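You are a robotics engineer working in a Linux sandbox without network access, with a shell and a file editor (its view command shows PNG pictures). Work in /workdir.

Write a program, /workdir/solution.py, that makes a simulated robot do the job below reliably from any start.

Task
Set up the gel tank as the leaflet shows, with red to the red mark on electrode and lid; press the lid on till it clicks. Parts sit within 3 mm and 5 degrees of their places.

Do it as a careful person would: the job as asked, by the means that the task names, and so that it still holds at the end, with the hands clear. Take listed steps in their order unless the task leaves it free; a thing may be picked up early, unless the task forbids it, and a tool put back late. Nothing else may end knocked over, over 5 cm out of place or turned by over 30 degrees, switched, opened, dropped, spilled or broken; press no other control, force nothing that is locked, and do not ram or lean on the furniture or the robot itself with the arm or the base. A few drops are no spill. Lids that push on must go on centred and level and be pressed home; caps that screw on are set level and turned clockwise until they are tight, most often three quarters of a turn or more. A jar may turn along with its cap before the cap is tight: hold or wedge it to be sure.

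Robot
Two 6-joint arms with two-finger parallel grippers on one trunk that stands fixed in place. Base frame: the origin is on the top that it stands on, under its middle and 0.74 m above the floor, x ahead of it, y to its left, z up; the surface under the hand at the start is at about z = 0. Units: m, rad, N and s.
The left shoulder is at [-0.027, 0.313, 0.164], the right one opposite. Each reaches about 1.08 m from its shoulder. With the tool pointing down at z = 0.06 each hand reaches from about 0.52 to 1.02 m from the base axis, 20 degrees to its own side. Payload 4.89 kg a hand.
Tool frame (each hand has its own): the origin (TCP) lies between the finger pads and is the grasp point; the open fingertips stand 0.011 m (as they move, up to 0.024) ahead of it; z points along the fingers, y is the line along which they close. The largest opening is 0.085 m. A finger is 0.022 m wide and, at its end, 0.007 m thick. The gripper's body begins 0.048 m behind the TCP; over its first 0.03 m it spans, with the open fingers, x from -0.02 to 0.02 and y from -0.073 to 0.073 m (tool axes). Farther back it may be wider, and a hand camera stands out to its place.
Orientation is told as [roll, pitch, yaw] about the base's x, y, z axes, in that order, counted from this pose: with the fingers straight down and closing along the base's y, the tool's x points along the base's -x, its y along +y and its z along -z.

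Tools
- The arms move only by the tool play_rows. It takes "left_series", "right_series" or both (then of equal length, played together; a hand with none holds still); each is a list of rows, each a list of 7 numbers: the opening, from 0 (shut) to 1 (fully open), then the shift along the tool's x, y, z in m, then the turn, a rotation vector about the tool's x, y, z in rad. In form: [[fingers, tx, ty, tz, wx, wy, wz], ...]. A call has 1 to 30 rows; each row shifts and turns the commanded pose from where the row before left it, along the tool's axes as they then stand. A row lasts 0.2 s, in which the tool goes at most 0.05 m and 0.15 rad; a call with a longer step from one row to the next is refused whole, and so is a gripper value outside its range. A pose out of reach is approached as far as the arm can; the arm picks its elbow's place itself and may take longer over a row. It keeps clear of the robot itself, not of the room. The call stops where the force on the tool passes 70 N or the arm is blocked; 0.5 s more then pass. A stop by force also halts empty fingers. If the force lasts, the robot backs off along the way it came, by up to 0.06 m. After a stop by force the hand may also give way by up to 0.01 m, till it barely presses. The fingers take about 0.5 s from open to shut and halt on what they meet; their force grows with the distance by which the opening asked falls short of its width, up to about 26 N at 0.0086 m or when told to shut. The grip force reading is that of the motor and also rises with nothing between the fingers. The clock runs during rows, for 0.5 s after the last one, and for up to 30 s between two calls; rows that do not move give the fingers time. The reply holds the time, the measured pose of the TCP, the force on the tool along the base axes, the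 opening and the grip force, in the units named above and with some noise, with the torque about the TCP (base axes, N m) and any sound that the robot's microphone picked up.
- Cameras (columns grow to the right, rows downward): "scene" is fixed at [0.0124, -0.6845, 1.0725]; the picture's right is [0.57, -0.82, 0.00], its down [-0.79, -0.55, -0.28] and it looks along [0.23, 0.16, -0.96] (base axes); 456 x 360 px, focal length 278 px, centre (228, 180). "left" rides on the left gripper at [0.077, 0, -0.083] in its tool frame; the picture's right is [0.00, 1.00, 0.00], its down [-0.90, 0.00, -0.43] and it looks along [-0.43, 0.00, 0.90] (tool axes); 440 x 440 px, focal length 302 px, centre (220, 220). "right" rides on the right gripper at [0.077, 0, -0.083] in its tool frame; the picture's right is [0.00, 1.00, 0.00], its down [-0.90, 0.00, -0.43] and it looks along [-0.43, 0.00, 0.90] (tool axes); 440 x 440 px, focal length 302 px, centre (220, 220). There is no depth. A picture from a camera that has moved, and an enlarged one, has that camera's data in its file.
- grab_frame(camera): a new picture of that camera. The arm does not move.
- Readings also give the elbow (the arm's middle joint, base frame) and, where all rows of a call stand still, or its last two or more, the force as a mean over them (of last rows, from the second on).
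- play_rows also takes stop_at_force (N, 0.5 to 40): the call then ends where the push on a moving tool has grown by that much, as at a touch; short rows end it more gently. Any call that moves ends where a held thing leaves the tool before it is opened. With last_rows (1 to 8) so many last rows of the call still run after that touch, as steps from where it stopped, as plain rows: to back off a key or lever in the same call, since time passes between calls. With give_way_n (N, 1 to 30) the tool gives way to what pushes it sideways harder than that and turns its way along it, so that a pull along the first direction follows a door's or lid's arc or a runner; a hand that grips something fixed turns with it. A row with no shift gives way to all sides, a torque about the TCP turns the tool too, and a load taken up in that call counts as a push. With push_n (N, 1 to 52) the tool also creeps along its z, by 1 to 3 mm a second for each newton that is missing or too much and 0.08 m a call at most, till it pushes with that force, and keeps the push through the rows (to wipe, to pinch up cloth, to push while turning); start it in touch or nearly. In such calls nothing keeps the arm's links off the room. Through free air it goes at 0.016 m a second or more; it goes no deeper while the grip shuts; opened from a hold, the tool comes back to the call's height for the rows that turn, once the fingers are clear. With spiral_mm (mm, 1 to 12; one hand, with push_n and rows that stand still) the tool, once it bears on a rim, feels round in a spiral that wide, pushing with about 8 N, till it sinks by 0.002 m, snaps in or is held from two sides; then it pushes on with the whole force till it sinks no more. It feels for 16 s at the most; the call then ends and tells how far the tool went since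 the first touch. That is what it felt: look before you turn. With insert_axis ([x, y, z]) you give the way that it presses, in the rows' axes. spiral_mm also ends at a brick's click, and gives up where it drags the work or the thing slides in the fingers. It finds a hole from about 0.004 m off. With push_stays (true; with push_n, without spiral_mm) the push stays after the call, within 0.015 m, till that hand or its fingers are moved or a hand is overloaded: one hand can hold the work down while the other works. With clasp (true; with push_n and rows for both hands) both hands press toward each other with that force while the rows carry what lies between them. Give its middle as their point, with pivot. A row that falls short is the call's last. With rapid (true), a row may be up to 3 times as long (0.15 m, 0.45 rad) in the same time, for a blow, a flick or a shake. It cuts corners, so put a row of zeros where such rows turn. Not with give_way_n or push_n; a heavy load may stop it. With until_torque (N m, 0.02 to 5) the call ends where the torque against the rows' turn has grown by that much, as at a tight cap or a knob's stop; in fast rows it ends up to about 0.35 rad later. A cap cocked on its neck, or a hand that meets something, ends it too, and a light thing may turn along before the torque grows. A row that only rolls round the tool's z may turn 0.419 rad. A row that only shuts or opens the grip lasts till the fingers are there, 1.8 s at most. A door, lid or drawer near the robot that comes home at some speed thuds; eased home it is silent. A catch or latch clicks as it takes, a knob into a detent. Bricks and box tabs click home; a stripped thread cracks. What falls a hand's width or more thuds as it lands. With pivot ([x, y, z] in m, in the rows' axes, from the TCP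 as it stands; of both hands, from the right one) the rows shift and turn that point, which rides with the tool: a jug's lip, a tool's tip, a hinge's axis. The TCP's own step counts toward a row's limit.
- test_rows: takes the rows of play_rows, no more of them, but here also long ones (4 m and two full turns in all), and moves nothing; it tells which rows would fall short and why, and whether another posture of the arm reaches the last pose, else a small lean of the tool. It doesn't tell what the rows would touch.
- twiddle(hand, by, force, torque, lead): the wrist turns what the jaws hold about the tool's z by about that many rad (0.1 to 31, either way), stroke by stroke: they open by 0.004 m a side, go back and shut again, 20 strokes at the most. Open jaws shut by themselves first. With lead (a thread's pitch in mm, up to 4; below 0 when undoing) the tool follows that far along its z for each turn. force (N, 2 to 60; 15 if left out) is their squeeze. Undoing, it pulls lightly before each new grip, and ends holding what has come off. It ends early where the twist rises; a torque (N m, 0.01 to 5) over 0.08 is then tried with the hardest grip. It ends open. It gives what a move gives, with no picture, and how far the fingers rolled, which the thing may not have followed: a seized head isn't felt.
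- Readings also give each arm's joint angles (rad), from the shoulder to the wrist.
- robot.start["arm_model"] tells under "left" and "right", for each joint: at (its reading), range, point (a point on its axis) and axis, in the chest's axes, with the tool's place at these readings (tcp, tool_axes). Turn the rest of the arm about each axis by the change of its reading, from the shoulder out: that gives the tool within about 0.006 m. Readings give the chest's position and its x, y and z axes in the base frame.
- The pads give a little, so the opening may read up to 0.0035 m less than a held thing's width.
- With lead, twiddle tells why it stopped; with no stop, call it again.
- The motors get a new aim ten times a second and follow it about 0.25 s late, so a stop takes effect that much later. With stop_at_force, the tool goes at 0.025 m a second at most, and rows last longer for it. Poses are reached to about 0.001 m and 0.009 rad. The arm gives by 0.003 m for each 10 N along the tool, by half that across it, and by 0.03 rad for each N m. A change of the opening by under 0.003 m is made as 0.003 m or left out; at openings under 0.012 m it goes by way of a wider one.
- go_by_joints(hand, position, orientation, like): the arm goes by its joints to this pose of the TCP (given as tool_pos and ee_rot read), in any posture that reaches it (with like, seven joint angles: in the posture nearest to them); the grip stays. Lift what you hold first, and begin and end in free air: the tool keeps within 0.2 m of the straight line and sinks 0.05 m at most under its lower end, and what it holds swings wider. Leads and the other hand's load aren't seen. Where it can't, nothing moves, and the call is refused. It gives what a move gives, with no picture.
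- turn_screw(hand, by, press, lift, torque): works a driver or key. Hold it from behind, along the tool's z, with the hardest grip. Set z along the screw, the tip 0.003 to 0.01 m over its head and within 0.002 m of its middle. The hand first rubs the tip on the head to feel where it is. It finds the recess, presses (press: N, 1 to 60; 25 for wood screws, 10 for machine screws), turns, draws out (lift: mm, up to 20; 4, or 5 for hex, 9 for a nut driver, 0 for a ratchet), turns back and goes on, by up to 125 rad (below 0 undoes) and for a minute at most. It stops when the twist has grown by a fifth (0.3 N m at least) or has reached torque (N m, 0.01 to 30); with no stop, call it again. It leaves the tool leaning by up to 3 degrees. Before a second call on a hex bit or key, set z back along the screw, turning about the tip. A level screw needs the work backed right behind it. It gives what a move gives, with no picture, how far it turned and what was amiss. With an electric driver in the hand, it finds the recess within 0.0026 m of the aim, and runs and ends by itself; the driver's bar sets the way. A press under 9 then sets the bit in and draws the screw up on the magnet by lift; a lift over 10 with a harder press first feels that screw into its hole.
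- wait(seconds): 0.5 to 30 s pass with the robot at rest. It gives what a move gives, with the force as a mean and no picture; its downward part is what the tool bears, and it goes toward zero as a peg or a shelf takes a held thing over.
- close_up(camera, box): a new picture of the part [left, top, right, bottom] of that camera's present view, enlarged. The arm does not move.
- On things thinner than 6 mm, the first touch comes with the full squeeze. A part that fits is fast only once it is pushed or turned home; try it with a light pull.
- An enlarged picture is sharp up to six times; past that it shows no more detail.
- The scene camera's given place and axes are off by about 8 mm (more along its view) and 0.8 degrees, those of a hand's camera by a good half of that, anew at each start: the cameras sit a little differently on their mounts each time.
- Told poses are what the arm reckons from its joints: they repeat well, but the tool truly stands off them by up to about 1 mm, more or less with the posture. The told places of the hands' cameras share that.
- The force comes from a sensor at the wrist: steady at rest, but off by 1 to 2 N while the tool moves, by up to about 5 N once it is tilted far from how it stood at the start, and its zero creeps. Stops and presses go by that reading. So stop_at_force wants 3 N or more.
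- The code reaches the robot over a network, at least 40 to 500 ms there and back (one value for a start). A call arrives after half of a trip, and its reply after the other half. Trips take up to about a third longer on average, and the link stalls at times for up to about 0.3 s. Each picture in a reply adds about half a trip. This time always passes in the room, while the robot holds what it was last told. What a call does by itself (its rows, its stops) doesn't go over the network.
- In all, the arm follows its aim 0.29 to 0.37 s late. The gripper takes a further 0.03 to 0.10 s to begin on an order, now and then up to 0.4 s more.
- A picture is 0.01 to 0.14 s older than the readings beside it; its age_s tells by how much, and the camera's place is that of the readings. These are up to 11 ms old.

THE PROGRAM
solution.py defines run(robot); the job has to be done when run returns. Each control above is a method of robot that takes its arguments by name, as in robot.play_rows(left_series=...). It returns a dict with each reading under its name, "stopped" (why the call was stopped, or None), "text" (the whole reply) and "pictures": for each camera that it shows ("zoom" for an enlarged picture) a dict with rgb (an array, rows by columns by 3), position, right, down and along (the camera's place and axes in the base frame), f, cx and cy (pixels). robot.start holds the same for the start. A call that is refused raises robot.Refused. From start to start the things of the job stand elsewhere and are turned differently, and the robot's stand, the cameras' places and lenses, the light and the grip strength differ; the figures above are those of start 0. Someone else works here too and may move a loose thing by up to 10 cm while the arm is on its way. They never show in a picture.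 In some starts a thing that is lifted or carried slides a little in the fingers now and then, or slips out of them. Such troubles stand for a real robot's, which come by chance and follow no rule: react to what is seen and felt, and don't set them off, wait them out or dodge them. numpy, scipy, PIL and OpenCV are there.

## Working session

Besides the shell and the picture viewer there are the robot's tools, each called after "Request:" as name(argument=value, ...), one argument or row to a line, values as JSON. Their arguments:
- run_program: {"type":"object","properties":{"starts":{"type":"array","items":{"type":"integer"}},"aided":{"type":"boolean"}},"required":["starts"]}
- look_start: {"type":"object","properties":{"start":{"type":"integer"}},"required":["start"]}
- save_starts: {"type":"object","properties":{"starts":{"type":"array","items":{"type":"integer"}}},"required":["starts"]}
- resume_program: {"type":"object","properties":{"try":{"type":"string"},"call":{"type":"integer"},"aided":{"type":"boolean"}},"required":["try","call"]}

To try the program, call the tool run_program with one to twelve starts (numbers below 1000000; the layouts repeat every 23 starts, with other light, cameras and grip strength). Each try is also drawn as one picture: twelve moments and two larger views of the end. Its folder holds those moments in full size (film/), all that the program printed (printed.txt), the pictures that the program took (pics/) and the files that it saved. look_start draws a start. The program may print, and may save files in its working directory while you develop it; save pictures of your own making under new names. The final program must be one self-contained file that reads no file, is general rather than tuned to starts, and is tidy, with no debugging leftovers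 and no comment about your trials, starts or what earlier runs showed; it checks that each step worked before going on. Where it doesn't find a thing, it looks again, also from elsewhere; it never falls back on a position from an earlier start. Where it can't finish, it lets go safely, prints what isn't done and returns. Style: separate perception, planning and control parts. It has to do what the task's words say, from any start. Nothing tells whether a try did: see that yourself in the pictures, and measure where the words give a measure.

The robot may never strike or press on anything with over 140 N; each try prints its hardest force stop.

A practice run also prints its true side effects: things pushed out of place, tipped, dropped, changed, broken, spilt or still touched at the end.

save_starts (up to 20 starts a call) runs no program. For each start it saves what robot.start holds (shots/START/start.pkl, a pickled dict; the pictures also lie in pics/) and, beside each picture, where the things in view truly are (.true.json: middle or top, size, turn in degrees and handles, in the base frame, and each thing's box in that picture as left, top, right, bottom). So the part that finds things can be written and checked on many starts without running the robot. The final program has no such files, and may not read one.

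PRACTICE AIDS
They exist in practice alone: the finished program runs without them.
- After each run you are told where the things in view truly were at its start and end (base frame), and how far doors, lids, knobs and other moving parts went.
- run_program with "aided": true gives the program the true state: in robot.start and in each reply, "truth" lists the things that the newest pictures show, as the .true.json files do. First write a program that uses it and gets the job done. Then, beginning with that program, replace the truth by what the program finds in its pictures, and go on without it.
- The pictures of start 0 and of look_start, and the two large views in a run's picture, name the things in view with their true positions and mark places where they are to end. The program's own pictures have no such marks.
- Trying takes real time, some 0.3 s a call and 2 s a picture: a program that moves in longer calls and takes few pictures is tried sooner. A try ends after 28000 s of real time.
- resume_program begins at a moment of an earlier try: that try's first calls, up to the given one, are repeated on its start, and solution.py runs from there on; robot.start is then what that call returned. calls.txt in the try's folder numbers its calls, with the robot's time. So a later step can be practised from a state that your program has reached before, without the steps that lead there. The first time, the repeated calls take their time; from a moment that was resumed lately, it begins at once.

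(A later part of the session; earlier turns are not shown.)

```bash
cd /workdir; cat src/30_perception.py
```

```text
# ---------------------------------------------------------------------------
# Perception
# ---------------------------------------------------------------------------

HUES = {"red": (-2, 11), "orange": (21, 10), "yellow": (46, 13), "green": (143, 24),
        "blue": (214, 14), "purple": (273, 24)}          # middle and half width, in degrees
CONTRASTS = {"light": 0.10, "dark": 0.35, "warm": 0.025}  # a clear step; 0.5 for the hues


def camera_frame(shot):
    return frame(shot["position"], np.c_[shot["right"], shot["down"], shot["along"]])


def bench_white(rgb):
    """The colour of the bare bench: that of the picture's smooth and brighter parts."""
    image = cv2.GaussianBlur(rgb.astype(np.float32), (0, 0), 2)
    light = np.log(image.mean(axis=2) + 5)
    busy = cv2.GaussianBlur(np.abs(light - cv2.GaussianBlur(light, (0, 0), 4)), (0, 0), 6)
    return np.median(image[(busy <= np.percentile(busy, 50)) & (light >= np.percentile(light, 35))], axis=0)


def finger_hulls(gap):
    """Corners of convex pieces that cover the fingers, in the tool's frame."""
    half, tip, hulls = gap / 2 / MM, finger_reach(gap) / MM, [corners(block(21, 40, (-80, -46)))]
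    for s in SIDES:
        knuckle = corners(block(14, (s * (half + 2), s * (half + 21)), (tip - 56, tip - 38)))
        hulls += [corners(block(11, (s * half, s * (half + 7)), (tip - 38, tip - 1))),
                  np.vstack([knuckle, corners(block(12, (s * (half + 2), s * (half + 14)), (tip - 36, tip - 15)))]),
                  np.vstack([knuckle, corners(block(19, (s * 10, s * 68), (-80, -58)))])]
    return hulls


def sample(image, pixels):
    """The image at these pixels (rows by columns by 2); NaN outside it."""
    return cv2.remap(image, pixels.astype(np.float32), None, cv2.INTER_LINEAR, borderValue=(np.nan,) * 4)


def first_hit(boxes, eye, rays):
    """After how many of its lengths each ray from the eye enters one of the boxes."""
    boxes, rays = np.array(boxes), rays[:, None] + 1e-9
    middle = (boxes[:, 0] - eye) / rays
    half = np.maximum(boxes[:, 1] - 0.4 * MM, 0) / np.abs(rays)
    enter, leave = (middle - half).max(axis=2), (middle + half).min(axis=2)
    return np.where((enter < leave) & (leave > 0), enter, np.inf).min(axis=1)


def hidden_by(boxes, eye, points):
    return first_hit(boxes, eye, points - eye) < 1


class Eye:
    """What is learnt about a camera: its white, and how it truly sits on its mount."""

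    def __init__(self):
        self.whites, self.mount = [], np.eye(4)
        self.slack = 0.010      # how far off the mount may still be

    @property
    def white(self):
        return np.median(self.whites, axis=0).astype(np.float32)


class Picture:
    """A hand camera's picture, with the pose of the hand and the robot's body at that time."""

    def __init__(self, shot, eye, tool, gap, body):
        self.rgb, self.focal, self.eye = shot["rgb"], shot["f"], eye
        self.centre = np.array([shot["cx"], shot["cy"]]) - 0.5
        self.told = camera_frame(shot)
        self.tool, self.gap, self.body = tool, gap, body
        self.channels = {}

    @property
    def camera(self):
        return self.told @ self.eye.mount

    def project(self, points, mount=None):
        """Pixels and depths of points given in the base frame."""
        local = carry(inverse(self.camera if mount is None else self.told @ mount), points)
        depth = np.maximum(local[..., 2], 0.01)
        return self.centre + self.focal * local[..., :2] / depth[..., None], depth

    @cached_property
    def rays(self):
        """The way that each pixel looks, in the camera's frame and 1 m long along its axis."""
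        pixels = np.dstack(np.indices(self.rgb.shape[:2])[::-1])
        return np.dstack([(pixels - self.centre) / self.focal, np.ones(self.rgb.shape[:2])]).astype(np.float32)

    def cover(self, hulls):
        """Mask of the pixels that convex pieces take up."""
        mask = np.zeros(self.rgb.shape[:2], np.uint8)
        for hull in hulls:
            pixels, depth = self.project(hull)
            if depth.max() > 0.03:
                cv2.fillConvexPoly(mask, cv2.convexHull(pixels.clip(-2e4, 2e4).round().astype(np.int32)), 1)
        return mask

    @cached_property
    def blind(self):
        """Mask of the pixels that show the robot itself."""
        mask = self.cover([carry(self.tool, hull) for hull in finger_hulls(self.gap)])
        size = 2 * int(self.eye.slack * self.focal / 0.12) + 1
        mask = cv2.dilate(mask, cv2.getStructuringElement(cv2.MORPH_ELLIPSE, (size, size)))
        centres, radii = carry(inverse(self.camera), self.body[0]), self.body[1]
        distances = np.linalg.norm(centres, axis=1)
        limits = np.sqrt(np.maximum(distances ** 2 - radii ** 2, 1e-6))
        return (mask > 0) | (unit(self.rays) @ centres.T.astype(np.float32) > limits).any(axis=2)

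    def channel(self, name):
        """A map of brightness or of one colour; NaN where the robot is in the way."""
        if name not in self.channels:
            blur = 1.5 if name == "warm" else 0.7
            image = cv2.GaussianBlur(self.rgb.astype(np.float32), (0, 0), blur) / self.eye.white
            if name in HUES:
                hue, saturation, value = cv2.split(cv2.cvtColor(image, cv2.COLOR_RGB2HSV))
                middle, half = HUES[name]
                window = np.clip((half - np.abs((hue - middle + 180) % 360 - 180)) / 6 + 0.5, 0, 1)
                strength = saturation * value / (value + 0.06) * (1.8 if name == "blue" else 1.0)
                result = window * np.clip((strength - 0.18) / 0.22, 0, 1)
            elif name == "black":
                result = np.clip((0.5 - image.max(axis=2)) / 0.15, 0, 1)
            elif name == "warm":
                result = np.clip((image[..., 0] - image[..., 2]) / (image.sum(axis=2) + 0.3), -0.02, 0.08)
            elif name == "colour":
                result = image
            else:
                result = np.log(image.mean(axis=2) + 0.08) * (-1 if name == "dark" else 1)
            result[self.blind] = np.nan
            self.channels[name] = result.astype(np.float32)
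        return self.channels[name]

    @cached_property
    def grain(self):
        """Size of the chance steps in brightness from one pixel to the next."""
        return np.nanmedian(np.abs(np.diff(self.channel("colour"), axis=1)))

    def depths(self, things):
        """How far along the view the nearest of the things lies at each pixel, 9 m at most."""
        depths = np.full(self.rgb.shape[:2], 9.0, np.float32)
        for thing, pose in things.items():
            shape, camera = SHAPES[thing], inverse(pose) @ self.camera
            if not shape.clear:
                mask = self.cover([carry(pose, shape.hull)]) > 0
                hits = first_hit(shape.solids, camera[:3, 3], self.rays[mask] @ camera[:3, :3].T)
                depths[mask] = np.minimum(depths[mask], hits)
        return depths

    def open_to(self, points, others):
        """Which points are in the picture and hidden neither by the robot nor by other things."""
        pixels, depth = self.project(points)
        seen = np.isfinite(sample(self.channel("light"), pixels[None])[0]) & (depth > 0.03)
        for thing, pose in others.items():
            if seen.any() and not SHAPES[thing].clear:
                local = inverse(pose)
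                seen[seen] = ~hidden_by(SHAPES[thing].solids, carry(local, self.camera[:3, 3]),
                                        carry(local, points[seen]))
        return seen


@dataclass
class Outline:
    """A thing's edge points in one picture, and the steps in brightness found beside them."""
    points: np.ndarray      # in the thing's frame
    pixels: np.ndarray
    normals: np.ndarray
    moves: np.ndarray       # pixels along the normal for each m that the point moves
    blur: np.ndarray        # pixels by which a true edge may be off
    steps: np.ndarray       # pixels along the normal to the likeliest steps
    weights: np.ndarray


def steps_beside(picture, pixels, normals, channels, reach):
    """Offsets and weights of the five best steps along each normal at which its channel falls."""
    offsets = np.arange(-reach - 3, reach + 4)
    grid = pixels[:, None] + offsets[:, None] * normals[:, None]
    sideways = 1.5 * normals[:, None, ::-1] * (1, -1)

    def profiles(channel, rows):
        return sum(sample(picture.channel(channel), grid[rows] + k * sideways[rows]) for k in (-1, 0, 1)) / 3

    colours = profiles("colour", slice(None))
    slopes = np.sqrt(((colours[:, 1:-3] - colours[:, 3:-1]) ** 2).mean(axis=2))
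    before, here, after = slopes[:, :-2], slopes[:, 1:-1], slopes[:, 2:]
    strength = here / (0.025 * (colours[:, 3:-3].mean(axis=2) + 0.08) + 2.5 * picture.grain)
    weights = np.where((here > before) & (here >= after), strength ** 3 / (1 + strength ** 3), 0)
    for name in set(CHANNELS[index] for index in channels) - {"any"}:
        rows = channels == CHANNELS.index(name)
        profile = profiles(name, rows)
        fall = np.nan_to_num(profile[:, :-6] - profile[:, 6:]) / CONTRASTS.get(name, 0.5)
        weights[rows] *= np.clip(2 * fall, 0, 1)
    places = offsets[3:-3] + np.where(weights > 0, (after - before) / (4 * here - 2 * (before + after) + 1e-9), 0)
    best = np.argsort(-weights * (1 + 0.01 * np.nan_to_num(strength)), axis=1)[:, :5]
    return np.take_along_axis(places, best, axis=1), np.take_along_axis(weights, best, axis=1)


def trace(picture, shape, pose, others, reach):
    """Looks for the edges of a thing within reach (m) of where the pose has them; None if unseen."""
    eye = carry(inverse(pose), picture.camera[:3, 3])
    points, first, second = shape.edges[:, :3], shape.edges[:, 3:6], shape.edges[:, 6:9]
    view = unit(eye - points)
    facing = np.array([(first * view).sum(axis=1), (second * view).sum(axis=1)])
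    across = np.cross(view, unit(np.cross(first, second)))
    rim = facing.min(axis=0) < 0.02
    channels = np.where(rim, shape.edges[:, 9], shape.edges[:, 10]).astype(int)
    keep = (facing.max(axis=0) > 0.08) & (channels > 0) & (np.linalg.norm(across, axis=1) > 0.35)
    keep[keep] = ~hidden_by(shape.solids, eye, points[keep])
    keep[keep] = picture.open_to(carry(pose, points[keep]), others) if keep.any() else []
    if keep.sum() < 6:
        return None
    across = unit(across * np.sign((across * (first + second)).sum(axis=1))[:, None])
    points = points + shape.edges[:, 11:] * np.where(rim[:, None], across - first - second, -0.3 * (first + second))
    across = across[keep] @ pose[:3, :3].T
    channels = channels[keep]
    spots = carry(pose, points[keep])
    pixels, depth = picture.project(spots)
    tangents = unit(picture.project(spots + MM * np.cross(first, second)[keep] @ pose[:3, :3].T)[0] - pixels)
    normals = tangents[:, ::-1] * (1, -1)
    outward = ((picture.project(spots + MM * across)[0] - pixels) * normals).sum(axis=1) / MM
    normals *= np.sign(outward)[:, None]
    reach = int(np.clip(reach * picture.focal / np.median(depth), 2, 70))
    return Outline(points[keep], pixels, normals, across * np.abs(outward)[:, None],
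                   np.hypot(0.6, 0.3 * MM * outward), *steps_beside(picture, pixels, normals, channels, reach))


def agreement(misses, weights, width):
    """Weight and miss of the step that suits each edge point best."""
    votes = weights * np.exp(-0.5 * (misses / width[:, None]) ** 2)
    best = votes.argmax(axis=-1)[..., None]
    return np.take_along_axis(votes, best, -1)[..., 0], np.take_along_axis(misses, best, -1)[..., 0]


@dataclass
class Sighting:
    pose: np.ndarray
    support: float = 0.0    # share of the edge points in view that the pictures bear out
    count: int = 0          # number of those points
    outlines: list = ()


def fit(thing, guess, pictures, spread, others, axes=np.eye(3), tries=48):
    """Fits a thing's edges to pictures; spread is the guess's doubt along and about the axes."""
    shape, spread = SHAPES[thing], np.array(spread, float)
    hub = frame(carry(guess, shape.bounds[0]), axes)
    radius = np.linalg.norm(shape.bounds[1])
    reach = 2.5 * np.hypot(spread[:3].max(), 0.7 * radius * spread[3:].max())
    random = np.random.default_rng(0)
    twist, pose = np.zeros(6), guess
    for stage in range(3):
        outlines = [trace(picture, shape, pose, others, (reach, 0.003, 0.0015)[stage]) for picture in pictures]
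        found = [outline for outline in outlines if outline]
        if not found:
            return Sighting(guess)
        points, moves, blur, steps, weights = (np.concatenate([getattr(o, key) for o in found])
                                               for key in ("points", "moves", "blur", "steps", "weights"))
        arms, moves = carry(inverse(hub) @ pose, points), moves @ axes
        slope = np.c_[moves, np.cross(arms, moves)] * spread
        doubt = np.linalg.norm(slope, axis=1)
        start = twist / spread
        trial = start + np.r_[np.zeros((1, 6)), 1.2 * random.normal(size=(0 if stage else tries, 6))]
        share = min(0.25, 40 / len(points))     # points on one edge tell much the same
        for loose in (0.5, 0.35, 0.25, 0.15, 0.1, 0.05, 0.02, 0, 0) if stage == 0 else (0, 0, 0, 0):
            width = np.hypot(1.5 * blur, loose * doubt)
            votes, misses = agreement(steps - ((trial - start) @ slope.T)[..., None], weights, width)
            pull = share * votes / width ** 2 * 2.25
            trial += np.linalg.solve((pull[:, None] * slope.T) @ slope + np.eye(6),
                                     ((pull * misses) @ slope - trial)[..., None])[..., 0]
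        best = np.argmax(share * 2.25 * votes.sum(axis=1) - 0.5 * (trial ** 2).sum(axis=1))
        twist = trial[best] * spread
        pose = hub @ twist_frame(twist) @ inverse(hub) @ guess
    return Sighting(pose, float(votes[best].mean()), len(points), outlines)


def flat(shift, turn):
    """The doubt about a thing that stands level."""
    return shift, shift, 0.3 * MM, 0.001, 0.001, turn


def loose(shift, turn):
    return (shift,) * 3 + (turn,) * 3


def calibrate(eye, tank, pictures, others):
    """Finds how the camera sits on its mount, and the tank's place, from several sides."""
    state = np.zeros(10)
    scale = np.array([0.006] * 3 + [0.012] * 3 + [0.02, 0.02, 0.0007, 0.1])

    def unpack(values):
        return twist_frame(values[:6]), tank @ flat_frame(values[6], values[7], values[9], values[8])

    def residuals(scaled, matches):
        mount, pose = unpack(scaled * scale)
        return np.concatenate([3 * scaled] + [
            weight * ((picture.project(carry(pose, points), mount)[0] - targets) * normals).sum(axis=1)
            for picture, points, targets, normals, weight in matches])

    for spread in ((0.009, 0.009, 0.006, 0.02, 0.02, 0.04), loose(0.003, 0.01), loose(0.001, 0.004)):
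        eye.mount, pose = unpack(state)
        matches = []
        for picture in pictures:
            sighting = fit("tank", pose, [picture], spread, others)
            if sighting.support > 0.4:
                outline = sighting.outlines[0]
                votes, misses = agreement(outline.steps, outline.weights, 2 * outline.blur)
                matches.append((picture, outline.points, outline.pixels + misses[:, None] * outline.normals,
                                outline.normals, np.sqrt(votes) / outline.blur))
        state = scale * least_squares(residuals, state / scale, args=(matches,), loss="soft_l1", f_scale=2).x
    eye.mount, pose = unpack(state)
    return fit("tank", pose, pictures, flat(0.5 * MM, 0.003), others)


class Bench:
    """The bench as seen from above, put together from pictures, in square cells."""

    def __init__(self, pictures, middle, radius, cell, others):
        self.pictures, self.cell, self.maps = pictures, cell, {}
        ticks = np.arange(-radius, radius + cell, cell)
        self.grid = np.dstack(np.meshgrid(middle[0] + ticks, middle[1] + ticks, indexing="ij"))
        hulls = [carry(pose, SHAPES[thing].hull) for thing, pose in others.items()]
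        self.masks = [picture.cover(hulls) for picture in pictures]

    def map(self, channel, height):
        if (channel, height) not in self.maps:
            points = np.dstack([self.grid, np.full(self.grid.shape[:2], height)])
            total, weight = 0, 0
            for picture, mask in zip(self.pictures, self.masks):
                pixels, depth = picture.project(points)
                image = np.where(mask, np.nan, picture.channel(channel))
                size = self.cell * picture.focal / max(picture.camera[2, 3], 0.1)
                values = sample(cv2.GaussianBlur(image, (0, 0), 0.3 * size), pixels)
                steep = unit(picture.camera[:3, 3] - points)[..., 2].clip(0) ** 10 / depth ** 2
                known = np.isfinite(values) & (depth > 0.03)
                total, weight = total + np.where(known, values * steep, 0), weight + known * steep
            self.maps[channel, height] = (total / np.where(weight > 0, weight, np.nan)).astype(np.float32)
        return self.maps[channel, height]

    def search(self, thing, count):
        """The likeliest places of a thing that stands upright, as (score, pose)."""
        shape, size = SHAPES[thing], len(self.grid)
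        spots = np.array([(inside, outside) for _, inside, outside in shape.probes]) * MM
        extent = np.linalg.norm(spots[..., :2], axis=-1).max()
        pad = int(extent / self.cell) + 2
        padded = cache(lambda channel, height: np.pad(self.map(channel, height), pad, constant_values=np.nan)
                       / np.float32(CONTRASTS.get(channel, 0.5)))
        best, heading = np.full((size, size), -np.inf, np.float32), np.zeros((size, size))
        for yaw in np.arange(0, np.pi * (1 if shape.twins else 2), 1.5 * self.cell / extent):
            cells = pad + np.round(spots @ rot(2, yaw).T / self.cell).astype(int)
            score = np.zeros((size, size), np.float32)
            for (channel, *_), spot, cell in zip(shape.probes, spots, cells):
                inside, outside = (padded(channel, round(z, 4))[i:i + size, j:j + size]
                                   for z, (i, j, _) in zip(spot[:, 2], cell))
                score += cv2.patchNaNs(np.clip(inside - outside, -1, 1), 0)
            heading[score > best] = yaw
            best = np.maximum(best, score)
        found = []
        for _ in range(count):
            i, j = np.unravel_index(best.argmax(), best.shape)
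            found.append((best[i, j], flat_frame(*self.grid[i, j], heading[i, j])))
            best[np.linalg.norm(self.grid - self.grid[i, j], axis=2) < 0.25 * extent] = -np.inf
        return found
```

```bash
cd /workdir; cat src/35_scene.py src/40_arm.py
```

```text
@cache
def paint_spots(shape, channel):
    """Spots on a thing's faces of one colour, each with its normal times its weighted area."""
    rows = []
    for (middle, half), colour, weight in shape.paints:
        for axis, side in itertools.product(range(3), SIDES if colour == channel else ()):
            ticks = [np.linspace(-1, 1, 2 * int(np.ceil(h / 0.0035)) + 1)[1::2] for h in half]
            ticks[axis] = [side]
            spots = middle + half * np.array(list(itertools.product(*ticks)))
            area = 4 * weight * half.prod() / half[axis] / len(spots)
            rows.append(np.c_[spots, np.tile(side * area * np.eye(3)[axis], (len(spots), 1))])
    return np.vstack(rows)


class Colours:
    """Where pictures show a thing's colours, leaving out what other things account for."""

    def __init__(self, thing, pictures, others, channels=None):
        self.shape, self.views = SHAPES[thing], []
        for picture in pictures:
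            depths = picture.depths(others)
            for channel in channels or dict.fromkeys(colour for _, colour, _ in self.shape.paints):
                hulls = [carry(pose, corners(box + [[0], [1.5 * MM]])) for other, pose in others.items()
                         for box, colour, _ in SHAPES[other].paints if colour == channel]
                hulls += [carry(pose, SHAPES[other].hull) for other, pose in others.items() if other == "leaflet"]
                image = np.where(picture.cover(hulls), np.nan, picture.channel(channel))
                self.views.append((picture, depths, channel, image))

    def cover(self, poses):
        """For each pose, the painted area that shows its colour, and all of it that is in view."""
        found = due = 0.0
        for picture, depths, channel, image in self.views:
            spots = paint_spots(self.shape, channel)
            points = poses[:, None, :3, 3] + spots[:, :3] @ poses[:, :3, :3].transpose(0, 2, 1)
            areas = (spots[:, 3:] @ poses[:, :3, :3].transpose(0, 2, 1) * unit(picture.camera[:3, 3] - points)).sum(-1)
            pixels, depth = picture.project(points)
            values = sample(image, pixels)
            areas = np.where(np.isfinite(values) & (depth < sample(depths, pixels)), areas.clip(0), 0)
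            found, due = found + (areas * np.nan_to_num(values)).sum(axis=1), due + areas.sum(axis=1)
        return found, due

    def score(self, poses):
        found, due = self.cover(poses)
        lowest = (poses[:, 2, 3:] + poses[:, 2, :3] @ self.shape.hull.T).min(axis=1)
        return found - 0.5 * due + 0.1 * np.minimum(lowest + MM, 0)

    def clumps(self, middle, radius, count):
        """The points near the middle at which most pictures show a patch of the colours."""
        ticks = np.arange(-radius, radius, 0.006)
        grid = np.stack(np.meshgrid(middle[0] + ticks, middle[1] + ticks, np.arange(0.004, 0.1, 0.008)), axis=-1)
        grid, heat = grid.reshape(len(ticks), -1, 3), 0.0
        for picture, _, _, image in self.views:
            size, image = picture.focal / picture.project(middle)[1], np.nan_to_num(image)
            patches = cv2.GaussianBlur(image, (0, 0), 0.010 * size) - cv2.GaussianBlur(image, (0, 0), 0.035 * size)
            heat = heat + np.sqrt(np.nan_to_num(sample(patches, picture.project(grid)[0])).clip(0))
        grid, heat, found = grid.reshape(-1, 3), heat.ravel(), []
        while len(found) < count and heat.max() > 0.3:
            found.append(grid[heat.argmax()])
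            heat[np.linalg.norm((grid - found[-1])[:, :2], axis=1) < 0.035] = 0
        return found

    def poses_at(self, point, count, random):
        """Poses about a point that cover the colours best, found by trial and betterment."""
        middle = frame(self.shape.bounds[0])

        def scattered(poses, shift, turns):
            moves = np.tile(np.eye(4), (len(poses), 1, 1))
            moves[:, :3, :3] = Rotation.from_rotvec(turns).as_matrix()
            moves[:, :3, 3] = random.normal(0, shift, (len(poses), 3))
            return poses @ middle @ moves @ inverse(middle)

        poses = scattered(np.tile(frame(point) @ inverse(middle), (1200, 1, 1)), 0.005,
                          Rotation.random(1200, random).as_rotvec())
        poses = poses[np.argsort(-self.score(poses))[:16]]
        for size in np.geomspace(1, 0.08, 16):
            trials = np.repeat(poses, 24, axis=0)
            trials = scattered(trials, 0.005 * size, random.normal(0, 0.25 * size, (len(trials), 3)))
            trials = np.concatenate([poses[:, None], trials.reshape(len(poses), -1, 4, 4)], axis=1)
            scores = self.score(trials.reshape(-1, 4, 4)).reshape(len(poses), -1)
            poses = trials[np.arange(len(poses)), scores.argmax(axis=1)]
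        return list(poses[np.argsort(-scores.max(axis=1))[:count]])


def lying_flat(shape, pose, level):
    """The pose laid square on the bench if it is nearly so, else None."""
    axis = np.abs(pose[2, :3]).argmax()
    up = pose[:3, axis] * np.sign(pose[2, axis])
    middle = frame(carry(pose, shape.bounds[0]))
    pose = middle @ twist_frame(np.r_[0, 0, 0, np.cross(up, (0, 0, 1))]) @ inverse(middle) @ pose
    height = carry(pose, shape.hull)[:, 2].min() - level
    return raised(pose, -height) if up[2] > np.cos(0.1) and abs(height) < 0.004 else None


class Scene:
    """What is known of the bench: where each thing is, and which parts sit in their seats."""

    def __init__(self):
        self.eye, self.places, self.seated = Eye(), {}, []

    def besides(self, thing):
        return {other: pose for other, pose in self.places.items() if other != thing}

    def note(self, thing, pose):
        """Keeps a thing's place; what sits in the tank goes along with it."""
        for part in self.seated if thing == "tank" else ():
            self.places[part] = pose @ inverse(self.places[thing]) @ self.places[part]
        self.places[thing] = pose

    def accept(self, thing, sighting):
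        sure = sighting.support > SHAPES[thing].sure and sighting.count >= 15
        if sure:
            self.note(thing, sighting.pose)
        return sure

    def confirm(self, thing, pictures, spread):
        """Measures a thing anew about its known place; False if it does not show there."""
        return self.accept(thing, fit(thing, self.places[thing], pictures, spread, self.besides(thing)))

    def red_end_first(self, thing, pose, pictures):
        """The tank's or the lid's pose with x toward its red mark; None if that does not show."""
        poses = np.array([pose, pose @ HALF_TURN])
        others = {other: place for other, place in self.besides(thing).items() if other not in self.seated}
        found, due = Colours(thing, pictures, others, ["red"]).cover(poses)
        shares = found / (due + 3e-5)
        return poses[shares.argmax()] if shares.max() > 0.15 + 2 * shares.min() else None

    def calibrate(self, pictures):
        """Learns how the camera sits, and which way round the tank stands."""
        sighting = calibrate(self.eye, self.places["tank"], pictures, {})
        pose = self.red_end_first("tank", sighting.pose, pictures)
        if pose is None or sighting.support < 0.65:
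            return False
        self.places["tank"], self.eye.slack = pose, MM
        return True

    def upright_guesses(self, thing, pictures, middle, radius):
        """Likely places of a thing that stands upright, and the size of the cells that they lie in."""
        cell = np.clip(np.linalg.norm(SHAPES[thing].bounds[1, :2]) / 34, 0.003, 0.008)
        others = {other: pose for other, pose in self.besides(thing).items()
                  if thing != "tank" or other not in self.seated}
        return Bench(pictures, middle, radius, cell, others).search(thing, 4), cell

    def find(self, thing, pictures, middle, radius):
        """Looks for a thing that stands upright on the bench."""
        shape, best, merit = SHAPES[thing], None, 0.0
        guesses, cell = self.upright_guesses(thing, pictures, middle, radius)
        for score, pose in guesses:
            if score >= shape.enough:
                sighting = fit(thing, pose, pictures, flat(1.3 * cell, 0.04), self.besides(thing))
                if score * sighting.support > merit:
                    best, merit = sighting, score * sighting.support
        if best and thing in ("tank", "lid") and self.eye.slack <= MM:
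            best.pose = self.red_end_first(thing, best.pose, pictures)
        return bool(best) and best.pose is not None and self.accept(thing, best)

    def fill_rack(self, rack, pictures):
        """Tells which part stands in which of a rack's slots; False if they don't show there."""
        slots, height, parts = RACKS[rack]
        poses = [self.places[rack] @ frame((x * MM, 0.0, height * MM)) for x in slots]
        sightings = [[fit(part, pose, pictures, flat(0.002, 0.02), self.places) for pose in poses] for part in parts]
        supports = np.array([[sighting.support for sighting in row] for row in sightings])
        pairs = list(zip(*linear_sum_assignment(supports, maximize=True)))
        if sorted(supports[pair] for pair in pairs)[1] < 0.5:
            return False
        shift = frame(np.median([(sightings[i][j].pose - poses[j])[:3, 3] for i, j in pairs], axis=0))
        self.places[rack] = shift @ self.places[rack]
        self.places.update({parts[i]: shift @ poses[j] for i, j in pairs})
        return True

    def hunt(self, thing, pictures, middle, radius):
        """Looks for a part that may lie in any attitude, anywhere about the middle."""
        shape, others, random = SHAPES[thing], self.besides(thing), np.random.default_rng(0)
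        guesses = [self.places[thing], seat_of(thing, self.places["tank"])]
        if shape.probes:
            guesses += [pose for _, pose in self.upright_guesses(thing, pictures, middle, radius)[0]]
        else:
            colours = Colours(thing, pictures, others)
            guesses += [pose for point in colours.clumps(middle, radius, 4)
                        for pose in colours.poses_at(point, 4, random)]
        sightings = [fit(thing, pose, pictures, loose(0.004, 0.08), others) for pose in guesses]
        return self.accept(thing, max(sightings, key=lambda s: (s.support - 0.4) * s.count))

    def settle(self, thing, pictures):
        """Measures a part that may lie askew, from several sides."""
        if not self.confirm(thing, pictures, loose(0.002, 0.04)):
            return False
        pose = lying_flat(SHAPES[thing], self.places[thing], self.places["tank"][2, 3])
        if pose is not None:
            self.accept(thing, fit(thing, pose, pictures, flat(MM, 0.02), self.besides(thing)))
        return True

    def in_hand(self, thing, pinch, guess, pictures):
        """Measures a held part, which may have slid or swung between the pads."""
        closing = guess[:3, pinch.axis]
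        level = unit(np.cross(closing, (0, 0, 1)))
        axes, others = np.c_[level, closing, np.cross(level, closing)], self.besides(thing)
        near, far = (fit(thing, guess, pictures, spread, others, axes) for spread in (
            (0.001, 0.0008, 0.005, 0.006, 0.02, 0.006), (0.006, 0.0008, 0.009, 0.01, 0.12, 0.01)))
        return far if far.support > near.support + 0.1 else near

    def sits(self, thing):
        """Whether the part's known place is its seat."""
        shape = SHAPES[thing]
        middle, seat = frame(shape.bounds[0]), seat_of(thing, self.places["tank"])
        misses = [apart(self.places[thing] @ middle, pose @ middle) for pose in shape.alike(seat)]
        return any(distance < 0.003 and angle < 0.06 for distance, angle in misses)

    def bare(self, pictures, middle):
        """A test for points at which the pictures show nothing but the bench."""
        bench = Bench(pictures, middle, 0.6, 0.005, {})
        empty = (np.abs(bench.map("light", 0.0)) < 0.3) & (bench.map("warm", 0.0) < 0.025)

        def test(points):
            return sample(empty.astype(np.float32), ((points[:, :2] - bench.grid[0, 0]) / bench.cell)[None, :, ::-1]) > 0.9
        return test


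# ---------------------------------------------------------------------------
# Planning: the arms and what they must keep clear of
# ---------------------------------------------------------------------------

DOWN = np.diag([-1.0, 1.0, -1.0])       # tool axes with the fingers straight down
UPPER_ARM, FOREARM, WRIST, OFFSET, TOOL = 0.425, 0.392, 0.100, 0.134, 0.242


def beads(start, end, radius, count):
    """A capsule as a row of spheres (x, y, z, radius)."""
    return np.c_[np.linspace(start, end, count), np.full(count, radius)]


PALM = np.vstack([beads((0, 0, -0.26), (0, 0, -0.085), 0.041, 7),
                  beads((0.045, 0, -0.110), (0.080, 0, -0.100), 0.028, 2)])


def hand_beads(gap):
    """Spheres round the gripper and its camera, in the tool's frame."""
    links = [beads((0, s * (gap / 2 + 0.012), -0.025), (0, s * (gap / 4 + 0.031), -0.075), 0.020, 3)
             for s in SIDES]
    tips = [beads((x, s * (gap / 2 + 0.005), -0.005), (x, s * (gap / 2 + 0.004), finger_reach(gap) - 0.005),
                  0.005, 2) for s in SIDES for x in (-0.006, 0.006)]
    return np.vstack([PALM] + links + tips)


def finger_beads(gap, inset=0.0):
    """A finer model of the gripper for tight places; inset takes a layer off its pads."""
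    half, tip = gap / 2 / MM, finger_reach(gap) / MM
    pad = itertools.product(np.linspace(-11, 11, 5), (half + inset / MM, half + 7), (tip, tip - 9, tip - 18))
    link = [(x, y, z) for x in (-13, 0, 13)
            for y, z in ((half + 14, tip - 16), (half + 21, tip - 38), (half / 2 + 50, -58))]
    points = np.array([*pad, *link]) * MM
    return np.vstack([np.c_[points * (1, s, 1), np.zeros(len(points))] for s in SIDES] + [PALM[4:]])


def placed(spheres, frames):
    """Spheres that ride with each of the frames, as (centres, radii)."""
    frames = np.reshape(frames, (-1, 4, 4))
    return frames[:, None, :3, 3] + spheres[:, :3] @ frames[:, :3, :3].transpose(0, 2, 1), spheres[:, 3]


class Arm:
    """Kinematics of one arm; a posture is its six joint angles."""

    def __init__(self, hand, start):
        model = start["arm_model"][hand]
        self.hand = hand
        self.side = 1.0 if hand == "right" else -1.0
        self.shoulder = np.array(start["chest position"]) + model["point"][0]
        self.low, self.high = np.delete(np.array(model["range"]), 2, axis=0).T

    def _links(self, q):
        """Heading of the arm's plane; elbow, wrist and tool in that plane's axes."""
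        heading = rot(2, self.side * q[:, 0])
        pitch = rot(1, q[:, 1] + q[:, 2] - q[:, 3])
        elbow = UPPER_ARM * rot(1, q[:, 1])[:, :, 2]
        wrist = elbow + FOREARM * rot(1, q[:, 1] + q[:, 2])[:, :, 2]
        axes = (pitch @ rot(0, -self.side * (q[:, 4] - np.pi / 2))
                @ rot(2, -self.side * q[:, 5]) @ DOWN)
        tcp = wrist + (0, self.side * OFFSET, 0) + WRIST * pitch[:, :, 0] + TOOL * axes[:, :, 2]
        return heading, elbow, wrist, pitch[:, :, 0], tcp, axes

    def tools(self, q):
        """Tool frames of a list of postures."""
        heading, _, _, _, tcp, axes = self._links(np.atleast_2d(q))
        m = np.tile(np.eye(4), (len(tcp), 1, 1))
        m[:, :3, :3] = heading @ axes
        m[:, :3, 3] = self.shoulder + np.einsum("nij,nj->ni", heading, tcp)
        return m

    def postures(self, tools):
        """Postures for a list of tool frames; NaN where out of reach."""
        tools = np.array(tools).reshape(-1, 4, 4)
        w = tools[:, :3, 3] - TOOL * tools[:, :3, 2] - self.shoulder
        radius = np.hypot(w[:, 0], w[:, 1])
        with np.errstate(invalid="ignore", divide="ignore"):
            heading = wrap(np.arctan2(w[:, 1], w[:, 0]) - np.arcsin(self.side * OFFSET / radius))
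            m = rot(2, -heading) @ tools[:, :3, :3] @ DOWN
            pitch = np.arctan2(m[:, 0, 2], m[:, 2, 2])
            roll = -np.arcsin(np.clip(m[:, 1, 2], -1, 1))
            spin = np.arctan2(m[:, 1, 0], m[:, 1, 1])
            r = np.sqrt(radius ** 2 - OFFSET ** 2) - WRIST * np.cos(pitch)
            z = w[:, 2] + WRIST * np.sin(pitch)
            elbow = np.arccos((r * r + z * z - UPPER_ARM ** 2 - FOREARM ** 2)
                              / (2 * UPPER_ARM * FOREARM))
            lift = np.arctan2(r, z) - np.arctan2(FOREARM * np.sin(elbow),
                                                 UPPER_ARM + FOREARM * np.cos(elbow))
        return np.c_[self.side * heading, lift, elbow, lift + elbow - pitch,
                     np.pi / 2 - self.side * roll, -self.side * spin]

    @staticmethod
    def drawn_up(q):
        """The posture with the arm drawn up over its shoulder, without swinging it round."""
        lift, elbow = (-0.45, 1.6) if q[1] + q[2] > 0 else (-0.7, 0.35)
        return np.r_[q[0], lift, elbow, q[3] + lift + elbow - q[1] - q[2], q[4:]]

    def slack(self, q):
        """Angle left to the nearest joint limit or straight wrist; -1 out of reach."""
        room = np.minimum(q - self.low, self.high - q).min(axis=1)
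        room = np.minimum(room, np.pi / 2 - 0.3 - np.abs(q[:, 4] - np.pi / 2))
        return np.nan_to_num(room, nan=-1.0)

    def body(self, q, gap):
        """Spheres round the arm in each posture, by link."""
        hand = hand_beads(gap)
        heading, elbow, wrist, out, tcp, axes = self._links(np.atleast_2d(q))
        zero, side = np.zeros_like(elbow), np.array([0.0, self.side, 0.0])

        def capsule(start, end, radius, count):
            t = np.linspace(0, 1, count)[:, None]
            return start[:, None] * (1 - t) + end[:, None] * t, np.full(count, radius)

        links = {
            "foot": [capsule(zero - (0, 0, 0.11), zero + (0, 0, 0.025), 0.064, 5),
                     capsule(zero - (0, 0, 0.16), zero - (0, 0, 0.14), 0.078, 2),
                     capsule(zero + 0.05 * side, zero + 0.165 * side, 0.064, 4),
                     capsule(zero + 0.13 * side, zero + 0.14 * side, 0.083, 2)],
            "upper": [capsule(0.1 * elbow + 0.138 * side, 0.92 * elbow + 0.138 * side, 0.059, 11),
                      capsule(elbow + 0.02 * side, elbow + 0.147 * side, 0.059, 4)],
            "fore": [capsule(0.9 * elbow + 0.1 * wrist + 0.007 * side,
                             0.07 * elbow + 0.93 * wrist + 0.007 * side, 0.042, 11)],
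            "wrist": [capsule(wrist - 0.013 * side, wrist + 0.127 * side, 0.042, 5),
                      capsule(wrist + OFFSET * side - 0.02 * out,
                              wrist + OFFSET * side + 0.07 * out, 0.042, 3)],
            "hand": [(tcp[:, None] + hand[:, :3] @ axes.transpose(0, 2, 1), hand[:, 3])],
        }
        return {name: (self.shoulder + np.concatenate([c for c, _ in rows], axis=1)
                       @ heading.transpose(0, 2, 1), np.concatenate([r for _, r in rows]))
                for name, rows in links.items()}


def join(*groups):
    return np.concatenate([c for c, _ in groups], axis=1), np.concatenate([r for _, r in groups])


def gap_between(a, b):
    """Least distance between two groups of spheres, for each posture."""
    square = ((a[0] ** 2).sum(-1)[:, :, None] + (b[0] ** 2).sum(-1)[:, None, :]
              - 2 * a[0] @ b[0].transpose(0, 2, 1))
    return (np.sqrt(np.maximum(square, 0)) - a[1][:, None] - b[1]).min(axis=(1, 2))


def gap_to_bench(group):
    return (group[0][..., 2] - group[1]).min(axis=1)


def gap_to_boxes(group, pose, boxes):
    """Least distance to boxes given in a frame, for each posture."""
    centres, least = carry(inverse(pose), group[0]).astype(np.float32), np.inf
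    for middle, half in np.float32(boxes):
        outside = np.maximum(np.abs(centres - middle) - half, 0)
        least = np.minimum(least, np.einsum("nmi,nmi->nm", outside, outside))
    return (np.sqrt(least) - group[1]).min(axis=1)


def gap_to_leaflet(group, pose):
    """Distance to the leaflet's stand, a prism with a sloping front."""
    p = carry(inverse(pose), group[0])
    front, back, top = np.array(LEAFLET_SIDE) * MM
    nearest, inside = np.inf, True
    for a, b in ((front, top), (top, back)):
        d, along = p[..., 1:] - a, b - a
        t = np.clip(d @ along / (along @ along), 0, 1)
        nearest = np.minimum(nearest, np.linalg.norm(d - t[..., None] * along, axis=-1))
        inside = inside & (d @ (-along[1], along[0]) < 0)
    across = np.abs(p[..., 0]) - LEAFLET_WIDTH * MM / 2
    section = np.where(inside, -nearest, nearest)
    distance = (np.hypot(np.maximum(section, 0), np.maximum(across, 0))
                + np.minimum(np.maximum(section, across), 0))
    return (distance - group[1]).min(axis=1)
```

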